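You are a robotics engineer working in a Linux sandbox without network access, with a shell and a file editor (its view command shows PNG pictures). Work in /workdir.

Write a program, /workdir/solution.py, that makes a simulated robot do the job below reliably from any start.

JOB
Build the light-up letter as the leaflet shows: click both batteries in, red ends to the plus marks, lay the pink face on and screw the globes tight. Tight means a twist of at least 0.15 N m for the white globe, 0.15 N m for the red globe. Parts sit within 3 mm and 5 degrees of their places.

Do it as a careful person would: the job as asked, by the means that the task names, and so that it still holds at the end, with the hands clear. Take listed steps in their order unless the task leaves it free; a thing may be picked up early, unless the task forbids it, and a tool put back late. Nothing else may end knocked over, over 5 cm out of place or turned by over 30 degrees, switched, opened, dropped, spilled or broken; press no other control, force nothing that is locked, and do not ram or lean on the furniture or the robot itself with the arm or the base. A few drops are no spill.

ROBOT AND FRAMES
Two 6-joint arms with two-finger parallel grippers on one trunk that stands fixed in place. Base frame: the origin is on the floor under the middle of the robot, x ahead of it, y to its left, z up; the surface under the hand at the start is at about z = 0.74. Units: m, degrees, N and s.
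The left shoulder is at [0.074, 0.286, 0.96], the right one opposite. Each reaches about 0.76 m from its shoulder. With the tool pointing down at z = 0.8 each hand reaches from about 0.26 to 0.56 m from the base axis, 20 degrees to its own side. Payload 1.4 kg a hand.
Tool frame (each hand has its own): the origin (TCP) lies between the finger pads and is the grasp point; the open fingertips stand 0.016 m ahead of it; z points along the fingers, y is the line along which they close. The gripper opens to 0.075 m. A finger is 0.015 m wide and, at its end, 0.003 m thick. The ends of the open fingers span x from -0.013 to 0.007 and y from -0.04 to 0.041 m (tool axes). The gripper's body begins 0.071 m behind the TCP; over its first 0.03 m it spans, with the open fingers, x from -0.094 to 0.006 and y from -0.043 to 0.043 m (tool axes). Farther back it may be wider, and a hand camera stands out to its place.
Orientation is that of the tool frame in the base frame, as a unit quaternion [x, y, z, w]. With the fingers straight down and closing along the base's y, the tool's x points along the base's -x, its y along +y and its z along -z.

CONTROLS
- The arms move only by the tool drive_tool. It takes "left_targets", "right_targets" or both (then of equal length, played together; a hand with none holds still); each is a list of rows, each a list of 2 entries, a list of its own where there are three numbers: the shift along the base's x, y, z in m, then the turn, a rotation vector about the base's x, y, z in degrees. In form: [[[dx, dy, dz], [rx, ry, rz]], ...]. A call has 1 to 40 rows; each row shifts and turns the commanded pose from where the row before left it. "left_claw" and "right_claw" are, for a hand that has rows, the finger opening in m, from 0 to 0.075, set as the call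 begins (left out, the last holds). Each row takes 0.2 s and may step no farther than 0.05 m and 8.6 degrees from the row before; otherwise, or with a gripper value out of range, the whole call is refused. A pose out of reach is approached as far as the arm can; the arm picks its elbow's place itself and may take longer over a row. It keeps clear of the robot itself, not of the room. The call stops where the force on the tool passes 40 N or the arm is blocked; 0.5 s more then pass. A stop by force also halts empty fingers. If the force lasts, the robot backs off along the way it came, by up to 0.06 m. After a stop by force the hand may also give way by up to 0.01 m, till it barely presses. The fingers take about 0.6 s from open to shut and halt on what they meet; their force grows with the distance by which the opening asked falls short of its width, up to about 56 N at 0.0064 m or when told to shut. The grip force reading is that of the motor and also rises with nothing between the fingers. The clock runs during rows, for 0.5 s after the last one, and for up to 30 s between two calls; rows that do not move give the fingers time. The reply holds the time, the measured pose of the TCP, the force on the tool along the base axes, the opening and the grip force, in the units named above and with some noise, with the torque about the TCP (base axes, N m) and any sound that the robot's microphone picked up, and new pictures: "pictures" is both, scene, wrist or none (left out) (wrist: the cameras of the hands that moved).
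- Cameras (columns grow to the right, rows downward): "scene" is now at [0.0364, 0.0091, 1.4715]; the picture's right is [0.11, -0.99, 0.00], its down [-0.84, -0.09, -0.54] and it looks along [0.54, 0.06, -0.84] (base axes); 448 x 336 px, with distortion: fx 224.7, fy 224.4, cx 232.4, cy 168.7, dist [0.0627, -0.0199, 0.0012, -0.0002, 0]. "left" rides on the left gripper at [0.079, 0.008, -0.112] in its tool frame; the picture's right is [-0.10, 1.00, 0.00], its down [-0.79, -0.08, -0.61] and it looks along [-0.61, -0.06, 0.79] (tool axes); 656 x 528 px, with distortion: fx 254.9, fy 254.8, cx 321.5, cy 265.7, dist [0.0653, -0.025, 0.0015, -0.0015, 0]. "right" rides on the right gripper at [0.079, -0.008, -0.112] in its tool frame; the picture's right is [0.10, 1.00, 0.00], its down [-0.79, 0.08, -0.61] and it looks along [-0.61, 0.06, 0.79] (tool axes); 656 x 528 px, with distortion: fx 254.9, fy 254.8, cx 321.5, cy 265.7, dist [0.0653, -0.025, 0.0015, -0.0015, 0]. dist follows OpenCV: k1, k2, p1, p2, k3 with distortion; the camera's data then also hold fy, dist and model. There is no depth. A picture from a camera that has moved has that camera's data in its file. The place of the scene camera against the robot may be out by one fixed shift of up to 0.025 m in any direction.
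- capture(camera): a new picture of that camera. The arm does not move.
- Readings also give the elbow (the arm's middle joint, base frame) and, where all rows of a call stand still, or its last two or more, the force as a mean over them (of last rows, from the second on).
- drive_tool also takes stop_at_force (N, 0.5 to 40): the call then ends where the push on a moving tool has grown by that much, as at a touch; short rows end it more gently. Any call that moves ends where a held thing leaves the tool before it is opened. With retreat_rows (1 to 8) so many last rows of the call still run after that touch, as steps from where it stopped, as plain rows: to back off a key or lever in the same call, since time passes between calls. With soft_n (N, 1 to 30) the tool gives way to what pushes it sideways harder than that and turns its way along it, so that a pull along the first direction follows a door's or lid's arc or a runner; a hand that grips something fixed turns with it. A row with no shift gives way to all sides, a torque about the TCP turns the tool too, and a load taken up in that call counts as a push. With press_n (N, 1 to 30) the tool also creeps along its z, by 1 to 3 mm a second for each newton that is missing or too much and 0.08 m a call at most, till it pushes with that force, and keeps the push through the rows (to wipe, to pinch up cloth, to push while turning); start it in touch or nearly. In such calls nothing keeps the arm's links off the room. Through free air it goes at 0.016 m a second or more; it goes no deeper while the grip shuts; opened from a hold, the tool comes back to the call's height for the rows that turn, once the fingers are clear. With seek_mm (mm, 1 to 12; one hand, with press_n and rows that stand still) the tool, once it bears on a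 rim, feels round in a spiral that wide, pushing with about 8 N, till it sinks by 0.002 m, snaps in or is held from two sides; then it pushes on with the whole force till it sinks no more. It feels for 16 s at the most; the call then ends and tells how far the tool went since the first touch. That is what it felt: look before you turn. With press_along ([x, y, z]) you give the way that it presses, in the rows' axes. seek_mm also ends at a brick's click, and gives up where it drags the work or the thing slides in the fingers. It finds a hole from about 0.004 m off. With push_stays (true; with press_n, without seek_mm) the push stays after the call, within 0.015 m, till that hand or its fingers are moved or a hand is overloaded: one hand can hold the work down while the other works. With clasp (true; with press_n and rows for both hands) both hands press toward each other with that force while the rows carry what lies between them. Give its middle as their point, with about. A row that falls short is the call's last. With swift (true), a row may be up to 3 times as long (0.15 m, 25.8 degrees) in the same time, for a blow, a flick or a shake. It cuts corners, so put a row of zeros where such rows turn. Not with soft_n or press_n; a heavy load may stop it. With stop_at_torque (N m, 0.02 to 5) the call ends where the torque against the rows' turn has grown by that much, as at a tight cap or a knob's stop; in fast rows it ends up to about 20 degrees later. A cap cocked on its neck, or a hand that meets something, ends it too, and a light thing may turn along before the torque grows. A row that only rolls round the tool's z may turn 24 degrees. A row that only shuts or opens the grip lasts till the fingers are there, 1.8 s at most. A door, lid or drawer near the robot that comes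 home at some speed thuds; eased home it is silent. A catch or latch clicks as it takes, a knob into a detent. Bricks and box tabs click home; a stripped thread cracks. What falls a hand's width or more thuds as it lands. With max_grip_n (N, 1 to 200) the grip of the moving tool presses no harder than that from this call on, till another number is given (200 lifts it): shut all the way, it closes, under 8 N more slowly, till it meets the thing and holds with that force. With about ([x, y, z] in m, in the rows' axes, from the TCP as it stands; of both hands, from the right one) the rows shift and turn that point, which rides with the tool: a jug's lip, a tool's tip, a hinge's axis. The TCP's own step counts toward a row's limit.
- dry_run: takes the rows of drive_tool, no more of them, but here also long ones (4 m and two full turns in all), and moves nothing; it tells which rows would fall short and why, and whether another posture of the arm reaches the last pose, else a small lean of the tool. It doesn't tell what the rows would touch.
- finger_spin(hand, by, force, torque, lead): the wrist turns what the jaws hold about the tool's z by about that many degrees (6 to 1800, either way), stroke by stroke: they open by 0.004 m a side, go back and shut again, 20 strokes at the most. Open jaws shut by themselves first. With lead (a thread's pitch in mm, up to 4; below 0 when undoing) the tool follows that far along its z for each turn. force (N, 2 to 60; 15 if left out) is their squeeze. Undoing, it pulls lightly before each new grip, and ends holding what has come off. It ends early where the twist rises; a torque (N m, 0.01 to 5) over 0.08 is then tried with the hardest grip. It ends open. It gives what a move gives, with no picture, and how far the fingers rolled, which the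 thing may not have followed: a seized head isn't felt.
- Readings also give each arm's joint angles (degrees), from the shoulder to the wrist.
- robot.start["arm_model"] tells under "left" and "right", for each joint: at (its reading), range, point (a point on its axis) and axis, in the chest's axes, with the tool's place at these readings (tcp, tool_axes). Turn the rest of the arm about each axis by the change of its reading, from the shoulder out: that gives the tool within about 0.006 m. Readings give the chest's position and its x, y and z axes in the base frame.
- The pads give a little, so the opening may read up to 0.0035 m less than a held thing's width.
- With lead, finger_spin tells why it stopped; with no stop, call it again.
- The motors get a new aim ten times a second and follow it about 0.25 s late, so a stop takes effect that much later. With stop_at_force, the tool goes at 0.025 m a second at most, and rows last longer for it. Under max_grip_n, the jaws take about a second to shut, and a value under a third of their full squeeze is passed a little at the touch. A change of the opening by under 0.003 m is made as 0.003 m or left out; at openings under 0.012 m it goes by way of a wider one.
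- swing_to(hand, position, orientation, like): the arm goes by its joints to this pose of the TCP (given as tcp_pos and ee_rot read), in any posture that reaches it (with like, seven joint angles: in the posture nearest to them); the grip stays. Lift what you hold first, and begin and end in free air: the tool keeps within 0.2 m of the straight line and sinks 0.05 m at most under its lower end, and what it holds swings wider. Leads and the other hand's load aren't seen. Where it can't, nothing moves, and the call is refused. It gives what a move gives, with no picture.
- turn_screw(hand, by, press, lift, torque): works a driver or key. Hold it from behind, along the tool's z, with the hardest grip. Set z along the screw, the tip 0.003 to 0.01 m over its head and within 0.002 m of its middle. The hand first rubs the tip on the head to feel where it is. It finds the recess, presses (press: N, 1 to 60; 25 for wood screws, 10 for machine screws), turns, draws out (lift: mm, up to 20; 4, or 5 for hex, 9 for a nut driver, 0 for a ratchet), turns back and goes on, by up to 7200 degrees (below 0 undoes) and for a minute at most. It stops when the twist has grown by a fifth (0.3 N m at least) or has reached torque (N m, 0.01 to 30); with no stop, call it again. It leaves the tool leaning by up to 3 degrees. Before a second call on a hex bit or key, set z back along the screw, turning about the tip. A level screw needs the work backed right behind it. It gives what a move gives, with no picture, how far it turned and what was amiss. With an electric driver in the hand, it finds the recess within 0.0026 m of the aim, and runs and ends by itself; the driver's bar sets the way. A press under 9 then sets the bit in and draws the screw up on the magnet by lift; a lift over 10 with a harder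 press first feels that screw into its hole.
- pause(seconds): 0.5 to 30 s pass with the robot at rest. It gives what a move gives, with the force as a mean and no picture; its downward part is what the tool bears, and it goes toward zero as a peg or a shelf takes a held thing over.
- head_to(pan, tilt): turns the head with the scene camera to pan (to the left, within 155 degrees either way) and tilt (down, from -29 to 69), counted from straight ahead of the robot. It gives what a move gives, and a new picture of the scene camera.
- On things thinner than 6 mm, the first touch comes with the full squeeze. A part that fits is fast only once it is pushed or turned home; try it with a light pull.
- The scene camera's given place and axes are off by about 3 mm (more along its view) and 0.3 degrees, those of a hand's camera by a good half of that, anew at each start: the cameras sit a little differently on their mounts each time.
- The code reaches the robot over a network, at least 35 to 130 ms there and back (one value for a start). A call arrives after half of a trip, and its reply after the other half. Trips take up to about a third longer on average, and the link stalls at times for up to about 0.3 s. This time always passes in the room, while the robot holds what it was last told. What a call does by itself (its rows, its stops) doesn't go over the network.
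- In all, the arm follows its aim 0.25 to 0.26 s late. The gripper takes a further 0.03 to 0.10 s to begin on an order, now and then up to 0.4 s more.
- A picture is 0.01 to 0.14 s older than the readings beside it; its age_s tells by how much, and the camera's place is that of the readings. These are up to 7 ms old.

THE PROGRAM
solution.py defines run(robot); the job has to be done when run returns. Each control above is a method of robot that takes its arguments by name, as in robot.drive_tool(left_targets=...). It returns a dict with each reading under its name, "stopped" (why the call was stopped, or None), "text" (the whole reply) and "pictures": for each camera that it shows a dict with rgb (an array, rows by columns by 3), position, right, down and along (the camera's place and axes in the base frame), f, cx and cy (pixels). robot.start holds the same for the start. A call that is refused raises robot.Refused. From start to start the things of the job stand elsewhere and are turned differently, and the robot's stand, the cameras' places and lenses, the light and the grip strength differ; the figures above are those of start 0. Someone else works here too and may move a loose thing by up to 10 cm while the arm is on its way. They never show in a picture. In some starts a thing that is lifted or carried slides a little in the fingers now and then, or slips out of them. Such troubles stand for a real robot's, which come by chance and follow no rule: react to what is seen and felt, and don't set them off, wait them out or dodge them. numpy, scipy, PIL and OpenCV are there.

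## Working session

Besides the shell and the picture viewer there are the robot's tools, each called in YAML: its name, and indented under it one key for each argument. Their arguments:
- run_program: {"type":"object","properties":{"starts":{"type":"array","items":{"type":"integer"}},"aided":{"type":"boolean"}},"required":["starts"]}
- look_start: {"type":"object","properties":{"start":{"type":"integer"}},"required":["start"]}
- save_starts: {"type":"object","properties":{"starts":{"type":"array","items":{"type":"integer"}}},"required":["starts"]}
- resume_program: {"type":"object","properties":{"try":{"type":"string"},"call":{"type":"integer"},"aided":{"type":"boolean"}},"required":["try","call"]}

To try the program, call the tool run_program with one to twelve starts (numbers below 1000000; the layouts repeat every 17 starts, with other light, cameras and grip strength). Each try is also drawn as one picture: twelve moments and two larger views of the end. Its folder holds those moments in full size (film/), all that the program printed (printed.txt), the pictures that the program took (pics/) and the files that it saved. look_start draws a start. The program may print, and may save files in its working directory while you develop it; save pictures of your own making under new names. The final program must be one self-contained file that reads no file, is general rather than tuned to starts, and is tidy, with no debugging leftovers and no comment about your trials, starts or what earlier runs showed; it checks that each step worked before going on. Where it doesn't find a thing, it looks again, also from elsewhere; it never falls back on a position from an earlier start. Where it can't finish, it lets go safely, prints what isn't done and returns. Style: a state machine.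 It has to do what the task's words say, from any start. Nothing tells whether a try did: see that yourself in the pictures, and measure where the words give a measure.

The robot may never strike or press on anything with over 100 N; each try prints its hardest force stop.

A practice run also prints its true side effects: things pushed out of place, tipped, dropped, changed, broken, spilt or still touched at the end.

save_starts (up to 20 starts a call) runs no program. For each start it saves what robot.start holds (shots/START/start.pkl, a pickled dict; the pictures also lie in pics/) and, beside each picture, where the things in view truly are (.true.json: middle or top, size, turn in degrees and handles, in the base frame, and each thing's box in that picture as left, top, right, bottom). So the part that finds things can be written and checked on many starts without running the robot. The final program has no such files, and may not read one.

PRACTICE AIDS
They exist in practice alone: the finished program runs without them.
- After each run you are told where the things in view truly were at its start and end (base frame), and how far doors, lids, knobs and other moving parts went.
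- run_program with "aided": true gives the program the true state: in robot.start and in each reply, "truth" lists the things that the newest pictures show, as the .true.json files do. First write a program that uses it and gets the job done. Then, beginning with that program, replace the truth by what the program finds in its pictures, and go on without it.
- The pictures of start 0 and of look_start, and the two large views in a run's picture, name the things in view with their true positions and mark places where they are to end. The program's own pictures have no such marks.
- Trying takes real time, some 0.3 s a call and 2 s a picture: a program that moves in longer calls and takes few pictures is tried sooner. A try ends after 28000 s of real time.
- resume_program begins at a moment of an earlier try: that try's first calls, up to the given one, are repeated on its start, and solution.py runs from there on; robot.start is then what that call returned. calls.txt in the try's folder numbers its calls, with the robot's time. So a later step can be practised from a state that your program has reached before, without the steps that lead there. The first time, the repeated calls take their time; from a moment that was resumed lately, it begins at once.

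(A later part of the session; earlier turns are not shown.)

```bash
cd /workdir; cat src/i_job.py; cat tmp/dev.py tmp/quick.py tmp/build.py tmp/sum.sh tmp/res.sh
```

```text
# ---------------------------------------------------------------- the job

TIGHT = 0.22                # N m by which the twist has to grow; the task asks for 0.15
SCREW_GRIP = 26             # N; the pads slip long before a thread could strip
THREAD_TURN = 1100 * DEG    # from a globe's first bite to its seat
PATIENCE = 6                # setbacks borne in one step
# Views over the left half of the board, mirrored for the right: place, turn and lean of the hand.
SURVEY = (((-0.02, 0.16, 0.19), 0, 0), ((0.03, 0.03, 0.13), -40, 25), ((0.04, 0.05, 0.11), 25, 25))
TOUR = (((-0.04, 0.28, 0.17), 0, 0), ((0.06, 0.26, 0.15), -35, 10), ((0.06, 0.22, 0.15), 40, 10),
        ((-0.05, 0.08, 0.17), 0, 0), ((0.08, 0.06, 0.15), 0, 10), ((-0.02, 0.18, 0.17), 90, 0))
NAMES = {"cell": "battery", "face": "face", "white": "white globe", "red": "red globe"}


class Job(Planner):
    """The state machine.  Each state is a method that returns the next state."""

    def __init__(self, robot):
        super().__init__(robot)
        self.plan, self.setbacks = None, 0

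    def run(self):
        state = self.survey
        while state:
            try:
                state = state()
            except (Setback, self.robot.Refused) as setback:
                print("Setback:", setback)
                self.setbacks += 1
                state = self.recover if self.setbacks <= PATIENCE else self.give_up

    # -- moves that the states share

    def safe_height(self):
        return self.relief().heights.max() + 0.045

    def aloft(self, arm, pose, height=None):
        """The pose at the height for travel, drawn toward the shoulder as far as reach demands."""
        pose = raised(pose, max(0, (height or self.safe_height()) - pose[2, 3]))
        inward = rot(UP * arm.outward(pose[:3, 3])) @ [-0.01, 0, 0]
        for step in range(15):
            drawn = pose_of(pose[:3, 3] + step * inward, pose[:3, :3])
            if arm.solve(drawn, margin=3 * DEG) is not None:
                return drawn
        return pose

    def travel(self, arm, pose, width=None):
        """Goes up, over and to a stop above a pose."""
        if self.arm not in (None, arm):
            self.park(self.arm)
        self.arm = arm
        if arm.tool()[2, 3] < self.safe_height() - 0.01:
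            self.move(arm, self.aloft(arm, arm.tool()), pace=0.015)
        self.move(arm, self.aloft(arm, pose), width=width)

    def park(self, arm):
        outside = 0.40 if arm.side == "left" else -0.40
        rest = inverse(arm.kit) @ pose_of([0.33, outside, 0.97], tool_axes(0, 10 * DEG))
        self.move(arm, self.aloft(arm, arm.tool(), 0.16), rest)

    def view_from(self, side, place, turn, lean):
        """Looks at that hand's half of the board and notes what is there."""
        arm, mirror = self.arms[side], 1 if side == "left" else -1
        place = np.array(place) * [1, mirror, 1]
        self.travel(arm, pose_of(place, tool_axes(arm.outward(place) + mirror * turn * DEG, lean * DEG)), 0.075)
        view = self.look(arm)
        if view.placed:
            self.scan(view)
        return view.placed

    def holds(self, arm, kind):
        return abs(arm.width - WIDTHS[kind]) < 0.0035

    def watch_load(self, arm):
        """Makes sure that the part is still in the fingers, and finds how it sits there."""
        view = self.look(arm)
        if not self.holds(arm, arm.load.kind):
            raise Setback("the part has left the fingers")
        return self.refit_held(view, arm) and view.placed

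    def let_go(self, arm):
        part = arm.load
        self.relax(arm)
        part.pose = arm.tool() @ part.in_hand
        self.work_fingers(arm, PARTINGS[part.kind])
        part.in_hand = arm.load = None

    def tool_for(self, along=0.0, up=0.0, tilt=0.0):
        """Where the tool has to be to bring its load to the plan's goal, or thus far off it."""
        return self.plan.goal @ pose_of([along, 0, up], rot([0, -tilt, 0])) @ inverse(self.plan.part.in_hand)

    def load_height(self, arm):
        return (arm.tool() @ arm.load.in_hand)[2, 3]

    def circle(self, arm, middle, lean, first, last):
        """The track that takes the fingers round a globe from one bearing to another."""
        bearings = np.linspace(first, last, int(abs(last - first) / (8.2 * DEG)) + 2)
        return self.solve_all(arm, [clasp(middle, bearing, lean) for bearing in bearings[1:]])

    def built_in(self, part):
        part.seat, part.pose, self.setbacks = self.plan.seat, self.plan.goal, 0

    # -- states: finding things

    def survey(self):
        """Finds the kit, then teaches each arm where it truly is."""
        scene = View(self.robot.start["pictures"]["scene"])
        area = (np.array([0.42, 0]), (0.25, 0.35))
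        kit = best_poses(seek_kit(scene, TABLE_HEIGHT + BOARD_THICK, area, np.arange(-40, 41, 4) * DEG), 0)[0]
        for arm in self.arms.values():
            self.calibrate_mount(arm)
            arm.state[:4] = np.r_[kit[:3, 3], heading(kit)]
        self.park(self.arms["right"])
        for side in self.arms:
            for viewpoint in SURVEY:
                self.view_from(side, *viewpoint)
        return self.choose

    def choose(self):
        """Takes up the next step of the leaflet."""
        if self.slack_globes():
            return self.screw
        if self.due() is None:
            return self.finish
        if not self.loose(self.due()) or (self.due() == "cell" and not all(self.plus_ends)):
            return self.search
        self.plan = self.next_plan(self.due())
        return self.approach

    def search(self):
        """Looks the bench over until what the next step needs has been seen."""
        for side in sorted(self.arms, key=lambda side: self.arms[side] is not self.arm):
            for viewpoint in TOUR:
                self.view_from(side, *viewpoint)
                if self.loose(self.due()) and all(self.plus_ends):
                    return self.choose
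        self.setbacks += PATIENCE // 2
        raise Setback("the " + NAMES[self.due()] + " was not found")

    # -- states: fetching

    def approach(self):
        """Goes above the part and makes sure that it still lies as planned for."""
        arm, part = self.plan.arm, self.plan.part
        planned = part.pose
        self.travel(arm, part.pose @ self.plan.grip, self.plan.opening)
        self.scan(self.look(arm))
        if part not in self.parts or np.linalg.norm(gap(planned, part.pose)[:3]) > 0.008:
            return self.choose
        return self.pick

    def pick(self):
        """Lines the fingers up by sight, goes down, shuts them and lifts."""
        arm, part = self.plan.arm, self.plan.part
        for _ in range(3):
            self.settle(arm, raised(part.pose @ self.plan.grip, HOVERS[part.kind]), within=0.0015, tries=3)
            if not self.refit(self.look(arm), part):
                self.parts.remove(part)
                raise Setback("the " + NAMES[part.kind] + " is no longer where it was")
            if np.linalg.norm(gap(arm.tool(), part.pose @ self.plan.grip)[:2]) < 0.0025:
                break
        self.stroke(arm, part.pose @ self.plan.grip)
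        self.work_fingers(arm, 0)
        if not self.holds(arm, part.kind):
            raise Setback("the fingers did not close on the " + NAMES[part.kind])
        part.in_hand, arm.load = inverse(arm.tool()) @ part.pose, part
        if part.kind != "face":
            part.in_hand[1, 3] = 0
        if part.kind == "cell":
            along = unit(part.in_hand[:3, 0] * [1, 0, 1])
            part.in_hand[:3, :3] = rot(np.cross(part.in_hand[:3, 0], along)) @ part.in_hand[:3, :3]
        self.stroke(arm, raised(arm.tool(), 0.02))
        return self.carry

    def carry(self):
        """Brings the part over its place and lines it up."""
        arm, part = self.plan.arm, self.plan.part
        ready = {"cell": (0.003, 0.024, CELL_TILT), "face": (0, 0.032)}.get(part.kind, (0, 0.015))
        self.travel(arm, self.tool_for(*ready))
        self.watch_load(arm)
        for _ in range(3):
            self.settle(arm, self.tool_for(*ready), tries=3)
            seen = self.watch_load(arm)
            if seen and np.linalg.norm(gap(arm.tool(), self.tool_for(*ready))[:2]) < 0.0017:
                break
        return {"cell": self.click_in, "face": self.lay_on}.get(part.kind, self.start_thread)

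    # -- states: building

    def click_in(self):
        """Blue end first: down onto the clips, back against the end wall, level, and press."""
        arm, cell = self.plan.arm, self.plan.part
        self.sounds = ""
        landing = self.tool_for(0.003, 0.009, CELL_TILT)
        self.press(arm, (landing, 0), (landing, 2.5), (self.tool_for(-0.0025, 0.009, CELL_TILT), 2.5),
                   (self.tool_for(-0.0015, 0.004), 3), (self.tool_for(-0.0005, 0.002), 11))
        if "snap" not in self.sounds:
            self.press(arm, *[(self.tool_for(along, 0.002), 15) for along in (0, 0.003, -0.003, 0)])
        self.let_go(arm)
        self.stroke(arm, raised(arm.tool(), 0.028))
        return self.push_home

    def push_home(self):
        """Checks the battery, and presses it with the shut fingertips if it still stands proud."""
        arm, cell, goal = self.plan.arm, self.plan.part, self.plan.goal
        for presses in range(3, -1, -1):
            seen = self.refit(self.look(arm), cell)
            miss = gap(goal, cell.pose)
            if seen and np.linalg.norm(miss[:3]) < (0.003 if "snap" in self.sounds else 0.0012) and abs(miss[4]) < 4 * DEG:
                self.built_in(cell)
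                return self.choose
            if not (seen and presses and np.abs(miss[:2]).max() < 0.005):
                raise Setback("the battery did not click in")
            top = apply(cell.pose, [np.clip(0.15 * cell.pose[2, 0], -0.012, 0.012), 0, CELL_RADIUS])
            tool = pinch(top, bearing_of(arm.tool()), max(lean_of(arm.tool()), 0), 0)
            self.work_fingers(arm, 0)
            self.settle(arm, raised(tool, 0.008))
            self.press(arm, (tool, 0), *[(moved(tool, np.r_[along, 0, -0.002, 0, 0, 0]), 14)
                                         for along in (0, 0.003, -0.003)])
            self.relax(arm)
            self.stroke(arm, raised(arm.tool(), 0.02))
            self.work_fingers(arm, OPENINGS["cell"])

    def lay_on(self):
        """Lowers the face over the posts onto the rim."""
        arm, face = self.plan.arm, self.plan.part
        self.press(arm, (self.tool_for(), 0), (self.tool_for(), 4))
        if self.load_height(arm) > RIM + 0.004:
            raise Setback("the face did not go down")
        self.let_go(arm)
        self.stroke(arm, raised(arm.tool(), 0.03))
        self.refit(self.look(arm), face)
        self.built_in(face)
        return self.choose

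    def start_thread(self):
        """Sets the globe on its post and gives it a first turn under a light push."""
        arm, globe, middle = self.plan.arm, self.plan.part, self.plan.goal[:3, 3]
        tool = self.tool_for()
        self.press(arm, (tool, 0), (tool, 4))
        if abs(self.load_height(arm) - GLOBE_START) > 0.004:
            raise Setback("the globe did not meet the thread")
        low, _ = sweep(arm, tool, middle, self.relief(), 70 * DEG)
        turns = np.arange(0, wrap(bearing_of(tool) - low), 4.5 * DEG)
        globe.seat = self.plan.seat
        self.press(arm, *[(spun(tool, middle, -turn), 5) for turn in turns])
        self.let_go(arm)
        self.built_in(globe)
        globe.turned = turns[-1]
        return self.screw

    def screw(self):
        """Turns a globe clockwise, stroke by stroke, until it resists twice running."""
        globe = self.slack_globes()[0]
        arm, lean, low, high = self.screwing(globe)
        if np.linalg.norm(gap(arm.tool(), globe.pose)[:3]) > 0.012:
            tool = clasp(globe.pose[:3, 3], (low + high) / 2, lean)
            self.travel(arm, tool, PARTINGS[globe.kind])
            self.look(arm)
            self.settle(arm, raised(tool, HOVERS[globe.kind]), within=0.0015, tries=3)
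            self.look(arm)
            self.stroke(arm, tool)
        now, resisted, limit = low + wrap(bearing_of(arm.tool()) - low - np.pi / 2) + np.pi / 2, 0, globe.turned + 1.6 * THREAD_TURN
        while resisted < 2:
            sunk = min(globe.turned / THREAD_TURN, 1) * (GLOBE_START - GLOBE_SEAT)
            globe.pose = pose_of(np.r_[POSTS[globe.seat], GLOBE_START - sunk])
            middle, begin = globe.pose[:3, 3], min(high, max(now, low) + 50 * DEG) if resisted else high
            self.drive(arm, self.circle(arm, middle, lean, now, begin))
            self.work_fingers(arm, 0, SCREW_GRIP)
            if not self.holds(arm, globe.kind) or np.linalg.norm(gap(arm.tool(), globe.pose)[:2]) > 0.008:
                raise Setback("the fingers have lost the globe")
            track = self.circle(arm, middle, lean, begin, low)
            stop = self.play(arm, [joints + arm.bias for joints in track], stop_at_torque=TIGHT)
            now = begin - (begin - bearing_of(arm.tool()) + 0.5) % (2 * np.pi) + 0.5
            globe.turned += begin - now
            resisted = resisted + 1 if stop and "torque" in stop else 0
            self.work_fingers(arm, PARTINGS[globe.kind])
            if globe.turned > limit:
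                raise Setback("the globe does not get tight")
        self.drive(arm, self.circle(arm, middle, lean, now, (low + high) / 2))
        self.stroke(arm, raised(arm.tool(), 0.03))
        height = self.globe_height(self.look(arm), globe)
        globe.tight, self.setbacks = True, 0
        return self.choose

    # -- states: ending and trouble

    def recover(self):
        """Backs off upward after a setback, keeping hold of a part that is still free."""
        arm = self.arm
        if arm is None:
            return self.survey
        if arm.load and arm.load.seat is not None:
            self.let_go(arm)
        elif arm.load and not self.holds(arm, arm.load.kind):
            self.parts.remove(arm.load)
            arm.load = None
        if not arm.load:
            self.work_fingers(arm, min(arm.width + 0.012, 0.075))
        self.move(arm, self.aloft(arm, arm.tool()), pace=0.008)
        if arm.load:
            return self.carry
        self.scan(self.look(arm))
        return self.choose

    def give_up(self):
        print("Not done:", self.due())
        return None

    def finish(self):
        self.park(self.arm)
        return None


def run(robot):
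    Job(robot).run()


import os as _os, pickle as _pickle, sys as _sys, traceback as _tb
np.set_printoptions(precision=3,suppress=True,linewidth=200)
LOG=[]; VIEWS=[]
def mm(v): return str(np.round(np.asarray(v)*1e3,1).tolist()).replace(', ',' ')
def dg(v): return str(np.round(np.asarray(v)/DEG,1).tolist()).replace(', ',' ')
def show(g): return '%s %s'%(mm(g[:3]),dg(g[3:]))
class Rec:
    def __init__(s,robot): s._r=robot; s.start=robot.start; s.Refused=robot.Refused; s.n=0; s.truth=robot.start.get('truth'); s.t=0; LOG.append(('start',{},s._slim(robot.start),0))
    def _slim(s,r):
        d=dict(r); d['pictures']={c:dict(p,rgb=cv2.imencode('.png',np.asarray(p['rgb']),[cv2.IMWRITE_PNG_COMPRESSION,1])[1]) for c,p in (r.get('pictures') or {}).items()}; return d
    def __getattr__(s,name):
        def f(**kw):
            r=getattr(s._r,name)(**kw); s.n+=1; LOG.append((name,kw,s._slim(r),s.n)); s.t=r.get('time_s',s.t)
            if r.get('truth') and r.get('pictures'): s.truth=r['truth']
            extra=[l for l in r['text'].split('\n') if ('reach' in l or not l.startswith(('time_s','left_','right_','chest','head pan','left joints','right joints','pictures'))) and l and l!='taken']
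            if (extra and name!='capture') or r.get('stopped'): say('   [call %d t=%s]'%(s.n,r.get('time_s')),r.get('stopped'),extra)
            return r
        return f
_OUT=open('trace.txt','w')
def say(*a): print(*a,file=_OUT,flush=True)
def dump(): _pickle.dump(LOG,open('log.pkl','wb')); _pickle.dump(VIEWS,open('views.pkl','wb'))
TRUE_NAMES={'cell':'batt','face':'face','white':'white','red':'red'}
def truth_of(b,kind,near):
    T=b.robot.truth or []
    sh=[t for t in (b.robot.start.get('truth') or [])+T if 'shell' in t['name']]
    if sh: truth_of.o=np.array(sh[-1]['centre'])-[.0515,0,.024]
    c=[t for t in T if TRUE_NAMES[kind] in t['name']]
    if not c or not hasattr(truth_of,'o'): return ''
    off={'face':[.0515,0,.004],'cell':[0,0,0]}.get(kind,[0,0,-.002])
    t=min(c,key=lambda t:np.linalg.norm(np.array(t['centre'])-truth_of.o-off-near))
    return 'true %s yaw %s tilt %s'%(mm(np.array(t['centre'])-truth_of.o-off),t['yaw'],t['tilt'])
def _wrap(cls,name,fn):
    old=getattr(cls,name)
    def f(s,*a,**k): return fn(old,s,*a,**k)
    f.__name__=name; setattr(cls,name,f)
def _reg(old,s,view,doubt):
    m=old(s,view,doubt); say('   look',s.robot.n,'in',m.inliers,'%.2f'%m.share,show(gap(view.pose,m.pose))); return m
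_wrap(Bench,'register',_reg)
def _look(old,s,arm):
    v=old(s,arm); VIEWS.append(dict(n=s.robot.n,side=arm.side,pose=v.pose,tool=arm.tool(),width=arm.width,placed=v.placed,truth=s.robot.truth,parts=[dict(p.__dict__) for p in s.parts],plus=list(s.plus_ends))); return v
_wrap(Bench,'look',_look)
def _fit(old,s,view,part,pose,prior,reach=10):
    m=old(s,view,part,pose,prior,reach)
    if (s.plan and part is s.plan.part) or part.seat is not None or part not in s.parts or m.share<.55: say('     fit',part.kind,'held' if part.in_hand is not None else '',m.inliers,'%.2f'%m.share,'by',show(gap(pose,m.pose)),'at',mm(m.pose[:3,3]),dg(rotvec(m.pose)) if part.kind in('cell','face') else '',truth_of(s,part.kind,m.pose[:3,3]))
    return m
_wrap(Bench,'fit_part',_fit)
def _rep(tag):
    def fn(old,s,arm,*a,**k):
        n=s.robot.n; r=old(s,arm,*a,**k); t=arm.tool(); T=[x[0] if type(x) is tuple else x for x in a if type(x) is tuple or np.shape(x)==(4,4)]
        say('   ',tag,s.robot.n,'(%d)'%(s.robot.n-n),'err '+show(gap(T[-1],t)) if T else 'tcp '+mm(t[:3,3])+' b %.0f'%(bearing_of(t)/DEG),'load '+mm((t@arm.load.in_hand)[:3,3]) if arm.load else '','F',arm.force,'Mz',arm.moment[2],'w %.1f g %.0f'%(arm.width*1e3,arm.grip)); return r
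    return fn
for _n in('settle','stroke','press','work_fingers'): _wrap(Rig,_n,_rep(_n))
def checkpoint(b,state):
    d=dict(b.__dict__); r=d.pop('robot'); d.pop('reply'); d.pop('survey',None)
    if _os.path.exists('state_%d.pkl'%r.n): return
    objs=list(b.arms.values())+b.parts+([b.plan,b.plan.part] if b.plan else [])
    class P(_pickle.Pickler):
        def reducer_override(s,o):
            if type(o).__name__ in('Arm','Part','Plan'): return (Blank,(type(o).__name__,),o.__dict__)
            return NotImplemented
    P(open('state_%d.pkl'%r.n,'wb')).dump((r.n,state,d,getattr(truth_of,'o',None)))
import types as _types
def Blank(name): c=globals()[name]; return c.__new__(c)
_m=_types.ModuleType('devblank'); _m.Blank=Blank; _sys.modules['devblank']=_m; Blank.__module__='devblank'
def _state(old,s):
    checkpoint(s,old.__name__)
    p=s.plan; say('==',old.__name__,s.robot.n,'t=%s'%s.robot.t,('%s%s %s lean %.0f b %.0f cost %.1f'%(p.part.kind,p.seat,p.arm.side,lean_of(p.part.pose@p.grip)/DEG,bearing_of(p.part.pose@p.grip)/DEG,p.cost)) if old.__name__=='approach' else '')
    try: return old(s)
    except Exception as e: say('!! ',repr(e)); raise
for _n in [n for n in('survey','choose','approach','pick','carry','click_in','lay_on','start_thread','screw','finish','search','recover','set_down','inspect','check_globe','give_up','tighten','read_marks','push_home') if hasattr(Job,n)]: _wrap(Job,_n,_state)
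RESUME=STATE=None
def run(robot):
    try:
        if RESUME:
            n,state,d,o=_pickle.load(open(RESUME,'rb')); b=Job.__new__(Job); b.robot=Rec(robot); b.reply=robot.start; b.__dict__.update(d); b.robot.n=n
            if o is not None: truth_of.o=o
            if 'left_width' in robot.start: b.take(robot.start)
            if 'main' in globals(): return main(b)
            b.survey=getattr(b,STATE or state)
        else: b=Job(Rec(robot))
        b.run(); print('calls',b.robot.n,'pictures',len(VIEWS),'time',b.robot.t)
    except Exception: say(_tb.format_exc()); raise
    finally: dump()

def _noscrew(s):
    g=s.slack_globes()[0]; g.tight=True; s.stroke(s.arm,raised(s.arm.tool(),.03)); return s.choose
Job.screw=_noscrew
import glob,sys
def source(upto='z'):
    return ''.join(open(f).read() for f in sorted(glob.glob('/workdir/src/*.py')) if f.split('/')[-1][0]<=upto)
if __name__=='__main__':
    s=source()
    for f in sys.argv[1:]: s+='\n'+open(f).read()
    open('/workdir/solution.py','w').write(s.rstrip()+'\n')
    compile(s,'solution.py','exec')
#!/bin/bash
cd /workdir; for d in runs/$(printf %03d $1)_*; do echo "#### $d"; grep -E "^== (appr|search|recover|give|finish|set_down)|!!|call" $d/trace.txt | grep -v "torque grew" | cut -c1-130; done
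#!/bin/bash
# res.sh RUN CALL [extra]
cd /workdir; D=$(ls -d runs/$(printf %03d $1)_*); echo "RESUME='/workdir/$D/state_$2.pkl'" > tmp/r.py; python3 tmp/build.py tmp/dev.py tmp/r.py $3; ls $D/state_$2.pkl
```

```bash
cd /workdir; python3 tmp/build.py; grep -n "start_thread" -A 40 runs/030_start10/trace.txt | sed -n 1,200p | cut -c1-200 | tail -90
```

```text
117:== start_thread 91 t=172.9 
118-    press 92 (1) err [-1.4 0.6 -2.7] [0.3 0.2 -0.1] load [158.5 -51.3 59.8] F [-5.6  3.7  4.1] Mz 0.0 w 32.4 g 51
119-    press 93 (1) err [0.5 1.8 -4.0] [1.0 -0.1 0.3] load [160.5 -50.1 58.5] F [-3.3  1.2  4. ] Mz 0.11 w 32.4 g 51
120-    work_fingers 95 (1) tcp [160.8 -50.4 61.8] b -97 load [160.8 -50.6 57.4] F [-2.08  0.62 -0.55] Mz 0.02 w 46.2 g 0
121-== recover 95 t=181.6 
122-    work_fingers 96 (1) tcp [160.6 -50.5 61.7] b -97  F [-2.33  1.26 -0.17] Mz -0.01 w 58.3 g 0
123-!!  Setback('a pose is out of reach')
124-== recover 96 t=182.7 
125-    work_fingers 97 (1) tcp [160.4 -50.5 61.7] b -97  F [-2.23  1.24 -0.32] Mz 0.01 w 70.2 g 0
126-!!  Setback('a pose is out of reach')
127-== recover 97 t=183.7 
128-    work_fingers 98 (1) tcp [161.6 -51.1 64.3] b -97  F [-3.46  1.88  0.01] Mz -0.01 w 75.1 g 0
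129-!!  Setback('a pose is out of reach')
130-== recover 98 t=184.7 
131-    work_fingers 99 (1) tcp [161.6 -51.1 64.3] b -97  F [-0.41  0.32  0.02] Mz 0.0 w 75.1 g 0
132-!!  Setback('a pose is out of reach')
133-== recover 99 t=185.6 
134-    work_fingers 100 (1) tcp [161.6 -51.1 64.3] b -97  F [-0.33  0.4  -0.09] Mz 0.01 w 75.1 g 0
135-!!  Setback('a pose is out of reach')
136-== recover 100 t=186.4 
137-    work_fingers 101 (1) tcp [161.6 -51.1 64.3] b -97  F [-1.09  0.37  0.04] Mz 0.01 w 75.1 g 0
138-!!  Setback('a pose is out of reach')
139-== give_up 101 t=187.2 
```

```bash
cd /workdir; cat tmp/off.py; cat tmp/t23.py; grep -n "lay_on" -A 110 runs/030_start7/trace.txt | cut -c1-200
```

```text
import sys,pickle,time,json; sys.path.insert(0,'/workdir/tmp')
from build import source
exec(source()); np.set_printoptions(precision=4,suppress=True,linewidth=200)
def mm(v): return np.round(np.asarray(v)*1e3,1)
def dg(v): return np.round(np.asarray(v)/DEG,1)
def show(g): return '%s mm %s deg'%(mm(g[:3]),dg(g[3:]))
class Fake:
    def __init__(s,start): s.start=start
def nominal(b):
    b.plus_ends=[1,1]
    b.parts=[Part('face',pose_of([0,.255,.010]))]+[Part('cell',pose_of([-.033,y,.011])) for y in(-.165,-.22)]+[Part(k,pose_of([x,y,.021])) for k,x,y in(('white',.067,-.165),('white',.067,-.235),('white',.137,-.27),('red',.067,-.305),('red',.137,-.2))]
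def draw(view,items,scale=3,box=None):
    im=cv2.resize(view.image[...,::-1].astype(np.uint8),None,fx=scale,fy=scale,interpolation=cv2.INTER_CUBIC)
    for pts,col in items:
        for p in (view.project(pts)+.5)*scale-.5:
            if np.all(np.abs(p)<5000): cv2.circle(im,(int(round(p[0]*8)),int(round(p[1]*8))),8,col,-1,cv2.LINE_AA,3)
    return im
def around(view,im,pt,w,h,scale=3):
    c=(view.project(np.array([pt]))[0]+.5)*scale
    return cv2.getRectSubPix(im,(w,h),(float(c[0]),float(c[1])))[::-1,::-1].copy()
def sheet(ims,cols,out='/workdir/tmp/a.png'):
    ims=list(ims)
    while len(ims)%cols: ims.append(np.zeros_like(ims[0]))
    cv2.imwrite(out,np.vstack([np.hstack(ims[i:i+cols]) for i in range(0,len(ims),cols)]))

import glob
def run_dir(n): return glob.glob('/workdir/runs/%03d_*'%n)[0] if type(n) is int else '/workdir/runs/%03d_start%s'%(int(n.split('_')[0]),n.split('_')[1])
class Run:
    def __init__(s,n):
        s.dir=run_dir(n); s.log=pickle.load(open(s.dir+'/log.pkl','rb')); s.views={v['n']:v for v in pickle.load(open(s.dir+'/views.pkl','rb'))}
        s.off=min(s.views)-min(k for _,_,r,k in s.log[1:] if r['pictures'] and 'scene' not in r['pictures']) if s.views else 0
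        s.calls={k:(name,kw,r) for name,kw,r,k in s.log}
    def pic(s,n,side):
        p=dict(s.calls[n][2]['pictures'][side]); p['rgb']=cv2.imdecode(p['rgb'],1); return p
    def start(s):
        st=dict(s.log[0][2]); st['pictures']={c:s.pic(0,c) for c in st['pictures']}; return st
    def view(s,n):
        d=s.views[n]; v=View(s.pic(n,d['side'])); v.pose=d['pose']; v.hide_hand(d['tool'],d['width']); v.tool=d['tool']; v.placed=d['placed']; v.d=d; return v
    def bench(s,n):
        b=Job.__new__(Job); d=s.views[n]; b.plus_ends=d['plus']; b.parts=[]; b.plan=None
        for x in d['parts']: p=Part(x['kind'],x['pose']); p.__dict__.update(x); b.parts.append(p)
        return b
def lags(R,side,lo,hi):
    st=R.start(); a=Arm(st,side); pose=a.chain(a.aim)[0]
    for name,kw,r,n in R.log[1:]:
        if name!='drive_tool' or side+'_targets' not in kw: continue
        for s,t in kw[side+'_targets']: pose=moved(pose,np.r_[s,np.array(t)*DEG])
        a.read(r); aim=a.joints.copy()
        for _ in range(8):
            p,J,_=a.chain(aim); aim=aim+np.linalg.solve(J,gap(p,pose))
        if r['stopped']: pose=a.chain(a.joints)[0]
        if lo<=n<=hi: print(n,len(kw[side+'_targets']),r['time_s'],'q',np.round(a.joints/DEG,2),'lag',np.round((aim-a.joints)/DEG,2),'F',a.force,'M',a.moment)
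from off import *
R=Run(sys.argv[1]); ims=[]
for n in map(int,sys.argv[2:]):
    v=R.view(n); b=R.bench(n)
    e=b.fixed_edges(v.eye,b.relief())
    hits,normal,found,seen=v.find_edges(e[:,:3],e[:,3:6],e[:,6:],4)
    d=np.abs(((hits-v.project(e[:,:3]))*normal).sum(1)); ok=found&(d<1)
    ims.append(draw(v,[(e[ok,:3],(0,255,0)),(e[seen&~ok,:3],(255,0,0))],2)[::-1,::-1][300:])
sheet(ims,1)
116:== lay_on 96 t=175.7 
117-    press 97 (1) err [-0.8 0.3 0.6] [0.1 0.1 -0.1] load [-0.7 0.4 25.9] F [-0.5 -0.6  3.7] Mz -0.03 w 53.0 g 58
118-    work_fingers 99 (1) tcp [26.0 -51.9 46.2] b -0 load [-0.6 0.3 26.1] F [ 0.26 -0.42 -0.56] Mz -0.03 w 68.0 g 0
119-    stroke 100 (1) err [1.9 -1.0 2.1] [-0.1 -0.2 -0.0]  F [ 0.   0.5 -1.9] Mz -0.01 w 68.0 g 0
120-   look 101 in 30 0.79 [0.0 0.1 -0.0] [0.0 -0.0 0.0]
121-     fit face  193 0.91 by [0.0 0.3 -0.0] [0.0 -0.4 0.0] at [-0.4 0.5 26.2] [0.1 -0.3 -0.1] true [-0.0 1.0 26.0] yaw 0.0 tilt 0
122-== choose 101 t=182.9 
123-== approach 101 t=182.9 white0 left lean 30 b -39 cost 2.3
124-   look 104 in 36 0.90 [0.8 1.0 -0.2] [0.3 -0.1 0.0]
125-     fit white  52 0.87 by [-0.7 -0.2 0.0] [0.0 0.0 0.0] at [67.2 -235.8 21.0]  true [67.5 -236.0 21.0] yaw -90.0 tilt 0
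126-== pick 104 t=187.8 
127-    settle 105 (1) err [0.2 -0.6 0.8] [0.0 -0.2 0.1]  F [ 8.1 -6.9 -1.9] Mz -0.02 w 55.1 g 0
128-   look 106 in 17 1.00 [-0.2 0.1 -0.3] [0.0 0.1 0.0]
129-   look 106 in 18 1.00 [-0.8 0.4 -0.3] [0.0 0.0 -0.2]
130-   look 106 in 11 0.12 [9.2 -6.6 3.0] [-0.1 -1.0 4.4]
131-   look 106 in 17 0.94 [-3.6 -8.9 1.3] [-0.2 0.1 -0.3]
132-     fit white  59 0.98 by [1.2 0.1 0.4] [0.0 0.0 0.0] at [68.4 -235.7 21.4]  true [67.5 -236.0 21.0] yaw -90.0 tilt 0
133-    stroke 107 (1) err [0.2 -0.3 3.9] [-0.1 -0.2 0.2]  F [ 1.4 -0.8  1.1] Mz 0.01 w 55.1 g 0
134-    work_fingers 108 (1) tcp [67.9 -235.5 25.2] b -39  F [-1.62  1.03  0.47] Mz 0.02 w 31.6 g 59
135-    stroke 109 (1) err [1.3 -1.3 1.9] [-0.2 -0.4 0.0] load [69.6 -237.1 42.9] F [ 3.4 -2.3 -1.4] Mz -0.02 w 31.6 g 59
136-== carry 109 t=197.3 
137-   look 112 in 84 1.00 [-0.1 -2.0 0.6] [-0.2 -0.2 -0.3]
138-     fit white held 31 0.97 by [-0.2 -0.0 -0.2] [0.0 0.0 0.0] at [162.2 -57.2 97.5]  true [162.5 -57.0 98.0] yaw -50.0 tilt 1
139-    settle 113 (1) err [-0.3 0.8 1.0] [-0.0 -0.1 0.3] load [159.7 -51.2 78.5] F [ 0.9 -0.4  0.1] Mz 0.05 w 31.6 g 58
140-   look 114 in 75 0.86 [0.4 0.2 0.1] [0.0 -0.1 0.1]
141-     fit white held 31 0.97 by [-0.1 -0.0 0.0] [0.0 0.0 0.0] at [160.1 -50.9 78.8]  true [160.5 -50.0 79.0] yaw -49.0 tilt 0
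142-== start_thread 114 t=205.2 
143-    press 115 (1) err [-1.9 -1.3 -2.2] [-0.1 0.4 -0.1] load [158.1 -53.3 60.3] F [ 2.3 -1.5  2.3] Mz -0.01 w 31.8 g 59
144-    press 116 (1) err [-1.1 0.1 -2.9] [0.5 0.3 0.7] load [158.9 -51.9 59.6] F [ 7.2 -2.8  3.3] Mz 0.12 w 31.8 g 59
145-    work_fingers 118 (1) tcp [159.7 -52.8 66.4] b -56 load [159.8 -52.9 62.0] F [-3.39  1.13 -0.41] Mz -0.02 w 45.7 g 0
146-    stroke 119 (1) err [0.4 0.3 -0.2] [0.1 0.2 0.0]  F [-8.5  2.7 -0.6] Mz 0.0 w 45.7 g 0
147-== choose 119 t=214.8 
148-== approach 119 t=214.8 white2 right lean 30 b 21 cost 2.0
149-   look 122 in 105 0.95 [1.9 1.1 0.7] [0.2 -0.2 0.1]
150-     fit white  60 1.00 by [0.1 -0.3 0.0] [0.0 0.0 0.0] at [137.2 -271.0 21.0]  true [137.5 -271.0 21.0] yaw -90.0 tilt 0
151-== pick 122 t=223.3 
152-    settle 123 (1) err [0.5 0.8 2.1] [0.2 -0.2 -0.1]  F [2.2 0.4 0.5] Mz -0.02 w 55.1 g 0
153-   look 124 in 87 0.93 [0.5 0.4 0.9] [0.1 -0.2 0.1]
154-     fit white  51 0.85 by [-0.5 -0.7 -0.1] [0.0 0.0 0.0] at [136.6 -271.8 20.9]  true [137.5 -271.0 21.0] yaw -90.0 tilt 0
155-    stroke 125 (1) err [-0.6 -1.3 -0.7] [-0.0 0.2 -0.0]  F [1.9 1.2 0.9] Mz -0.02 w 55.1 g 0
156-    work_fingers 126 (1) tcp [134.5 -273.3 23.0] b 21  F [-1.22 -0.31  0.51] Mz 0.0 w 32.1 g 59
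157-    stroke 127 (1) err [-1.8 -0.6 -5.6] [-0.2 0.8 0.0] load [135.1 -273.0 35.4] F [ 0.6 -0.3 -0.2] Mz 0.0 w 32.1 g 59
158-== carry 127 t=232.3 
159-   look 130 in 226 0.88 [1.0 -1.6 -0.8] [-0.3 -0.1 0.1]
160-     fit white held 29 0.94 by [-0.1 -0.4 -1.4] [0.0 0.0 0.0] at [-0.2 -55.9 121.2]  true [0.5 -53.0 121.0] yaw -42.0 tilt 0
161-    settle 133 (3) err [1.1 0.1 -1.3] [0.3 0.0 -0.1] load [1.1 -51.8 76.2] F [ 0.   0.2 -0.3] Mz 0.0 w 32.1 g 59
162-   look 134 in 182 0.81 [0.2 -0.2 -0.8] [-0.1 0.1 0.1]
163-     fit white held 27 0.87 by [-0.0 0.2 -0.1] [0.0 0.0 0.0] at [1.0 -52.0 75.0]  true [2.5 -49.0 75.0] yaw -42.0 tilt 0
164-== start_thread 134 t=246.0 
165-    press 135 (1) err [2.0 1.4 5.4] [0.5 -0.3 -0.0] load [2.0 -50.6 67.9] F [1.6 1.1 6.3] Mz 0.0 w 32.1 g 59
166-!!  Setback('the globe did not meet the thread')
167-== recover 135 t=247.9 
168-== carry 136 t=249.9 
169-   look 138 in 221 0.87 [-0.2 -0.5 -0.6] [-0.1 0.1 0.0]
170-     fit white held 30 0.97 by [0.2 0.2 -0.1] [0.0 0.0 0.0] at [0.4 -53.2 116.4]  true [1.5 -51.0 116.0] yaw -42.0 tilt 1
171-    settle 141 (3) err [-0.5 -0.6 -0.7] [-0.1 0.3 0.0] load [-0.5 -52.6 76.7] F [0.4 0.1 0.8] Mz 0.03 w 32.1 g 59
172-   look 142 in 186 0.83 [0.2 -0.1 -0.4] [-0.0 0.0 0.0]
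173-     fit white held 30 0.97 by [0.1 0.1 -0.1] [0.0 0.0 0.0] at [-0.3 -52.7 76.2]  true [0.5 -50.0 76.0] yaw -42.0 tilt 1
174-== start_thread 142 t=260.0 
175-    press 143 (1) err [-2.1 -2.7 -2.3] [-0.8 0.3 0.2] load [-2.1 -54.8 60.1] F [-4.9 -4.7  3.3] Mz 0.08 w 32.1 g 59
176-    press 144 (1) err [-4.4 -0.1 -2.1] [0.3 1.0 0.7] load [-4.5 -52.1 60.4] F [-3.2 -4.   3.5] Mz 0.05 w 32.1 g 58
177-    work_fingers 146 (1) tcp [-6.6 -51.4 66.1] b -7 load [-4.0 -51.8 62.2] F [1.52 2.04 0.59] Mz 0.03 w 46.1 g 0
178-    stroke 147 (1) err [0.8 0.3 3.8] [0.3 -0.1 0.0]  F [-3.3 -3.8 -0.8] Mz 0.01 w 46.1 g 0
179-== choose 147 t=270.3 
180-== approach 147 t=270.3 white4 left lean 20 b -34 cost 1.2
181-   look 150 in 46 0.79 [0.3 0.3 -0.4] [0.2 -0.1 -0.0]
182-     fit white  56 0.93 by [-0.8 0.5 -0.0] [0.0 0.0 0.0] at [67.2 -166.4 21.0]  true [67.5 -165.0 21.0] yaw -90.0 tilt 0
183-== pick 150 t=280.0 
184-    settle 151 (1) err [-0.5 0.4 -1.1] [0.1 -0.1 -0.3]  F [-0.6  0.7 -1. ] Mz -0.01 w 54.7 g 0
185-   look 152 in 36 0.92 [-0.0 0.7 0.4] [0.1 0.1 0.2]
186-     fit white  54 0.90 by [0.2 1.5 0.0] [0.0 0.0 0.0] at [67.5 -164.9 21.0]  true [67.5 -165.0 21.0] yaw -90.0 tilt 0
187-    stroke 153 (1) err [0.4 -1.4 2.3] [-0.1 -0.1 0.1]  F [-4.4  2.   0.9] Mz -0.02 w 54.7 g 0
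188-    work_fingers 154 (1) tcp [68.4 -166.1 26.2] b -34  F [-1.72  0.74  0.42] Mz 0.0 w 31.8 g 59
189-    stroke 155 (1) err [0.7 0.1 1.2] [-0.2 -0.1 0.0] load [67.9 -165.2 42.2] F [ 4.8 -3.9 -0.7] Mz 0.0 w 31.8 g 58
190-== carry 155 t=289.3 
191-   look 158 in 149 1.00 [0.2 -0.7 -0.5] [-0.1 0.0 0.1]
192-     fit white held 29 0.88 by [0.0 -0.0 0.1] [0.0 0.0 0.0] at [-1.7 48.0 117.5]  true [-0.5 47.0 118.0] yaw -48.0 tilt 1
193-    settle 161 (3) err [0.1 -0.1 1.0] [-0.0 0.0 -0.1] load [0.1 51.9 78.5] F [-5.2  2.   0.3] Mz -0.02 w 31.8 g 59
194-   look 162 in 163 0.99 [0.8 0.5 -0.5] [0.1 -0.1 0.2]
195-     fit white held 30 0.88 by [-0.1 0.0 -0.1] [0.0 0.0 0.0] at [1.2 53.4 78.3]  true [1.5 53.0 79.0] yaw -47.0 tilt 1
196-    settle 165 (3) err [1.3 -0.2 1.2] [0.0 -0.0 0.2] load [1.3 51.8 78.7] F [ 0.7 -1.2 -0.8] Mz -0.04 w 31.8 g 59
197-   look 166 in 161 0.99 [0.1 -0.2 -0.1] [-0.0 0.0 0.1]
198-     fit white held 32 0.97 by [-0.0 -0.0 0.0] [0.0 0.0 0.0] at [1.3 51.7 78.4]  true [1.5 51.0 79.0] yaw -47.0 tilt 1
199-== start_thread 166 t=311.0 
200-    press 167 (1) err [-1.4 -0.3 -1.5] [-0.2 0.3 0.1] load [-1.4 51.7 61.0] F [-1.8  0.6  1.9] Mz -0.01 w 31.8 g 59
201-    press 168 (1) err [-1.0 1.2 -2.2] [0.3 0.3 0.0] load [-1.1 53.2 60.3] F [-2.2  0.   2.7] Mz 0.03 w 31.8 g 59
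202-    work_fingers 170 (1) tcp [-0.2 51.7 65.9] b -77 load [-0.5 53.2 60.8] F [-1.07  0.22  0.64] Mz 0.01 w 45.7 g 0
203-    stroke 171 (1) err [-0.4 0.1 -1.4] [0.1 0.0 -0.0]  F [ 0.5 -0.2 -0.6] Mz 0.01 w 45.7 g 0
204-== choose 171 t=321.5 
205-== approach 171 t=321.5 red1 right lean 38 b 20 cost 2.7
206-   look 174 in 137 0.94 [-0.5 1.1 -0.9] [0.1 0.0 0.2]
207-     fit red  53 0.88 by [0.7 1.1 0.0] [0.0 0.0 0.0] at [67.9 -305.7 21.0]  true [67.5 -305.0 21.0] yaw -90.0 tilt 0
208-== pick 174 t=328.8 
209-    settle 175 (1) err [0.3 -1.4 0.9] [-0.1 0.0 -0.0]  F [ 0.5 -0.1  0.3] Mz -0.01 w 55.1 g 0
210-   look 176 in 118 0.89 [0.2 0.2 -0.0] [-0.0 -0.0 0.0]
211-     fit red  50 0.83 by [-0.6 -0.3 -0.4] [0.0 0.0 0.0] at [67.3 -306.1 20.6]  true [67.5 -305.0 21.0] yaw -90.0 tilt 0
212-    stroke 177 (1) err [-1.2 -0.4 -0.3] [-0.2 0.2 0.2]  F [-0.8 -0.5  0.6] Mz -0.03 w 55.1 g 0
213-    work_fingers 178 (1) tcp [64.6 -307.1 22.7] b 20  F [-0.99 -0.39  1.03] Mz 0.01 w 32.1 g 59
214-    stroke 179 (1) err [-2.1 -0.3 -2.1] [-0.1 0.5 0.1] load [65.2 -306.4 38.8] F [-0.3 -0.2 -0.8] Mz 0.05 w 32.1 g 58
215-== carry 179 t=338.2 
216-   look 182 in 155 0.91 [1.2 -0.3 -0.1] [-0.1 -0.3 0.0]
217-     fit red held 29 0.94 by [0.0 -0.2 -1.2] [0.0 0.0 0.0] at [84.1 -54.1 124.2]  true [84.5 -53.0 124.0] yaw -49.0 tilt 0
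218-    settle 185 (3) err [-2.1 -1.1 -2.3] [-0.2 0.2 0.0] load [77.9 -53.1 75.2] F [-1.3 -0.9 -0.3] Mz -0.03 w 32.1 g 60
219-   look 186 in 158 0.84 [0.3 0.9 0.1] [0.0 -0.2 -0.0]
220-     fit red held 27 0.87 by [0.1 0.1 -0.1] [0.0 0.0 0.0] at [78.5 -52.1 75.7]  true [79.5 -51.0 76.0] yaw -49.0 tilt 0
221-== start_thread 186 t=351.9 
222-    press 187 (1) err [-1.1 -2.8 -2.3] [-0.8 0.2 0.0] load [78.8 -54.8 60.2] F [1.7 0.7 4.3] Mz 0.05 w 32.1 g 59
223-    press 188 (1) err [-3.2 -0.4 -2.4] [0.1 0.9 0.9] load [76.8 -52.3 60.0] F [-0.8 -0.3  3.3] Mz 0.03 w 32.1 g 59
224-    work_fingers 190 (1) tcp [74.4 -51.5 64.8] b 3 load [77.2 -51.5 61.9] F [2.48 3.01 0.5 ] Mz 0.01 w 46.1 g 0
225-== recover 190 t=359.3 
226-    work_fingers 191 (1) tcp [74.3 -51.5 64.7] b 3  F [-1.26 -1.28  0.22] Mz -0.02 w 58.1 g 0
```

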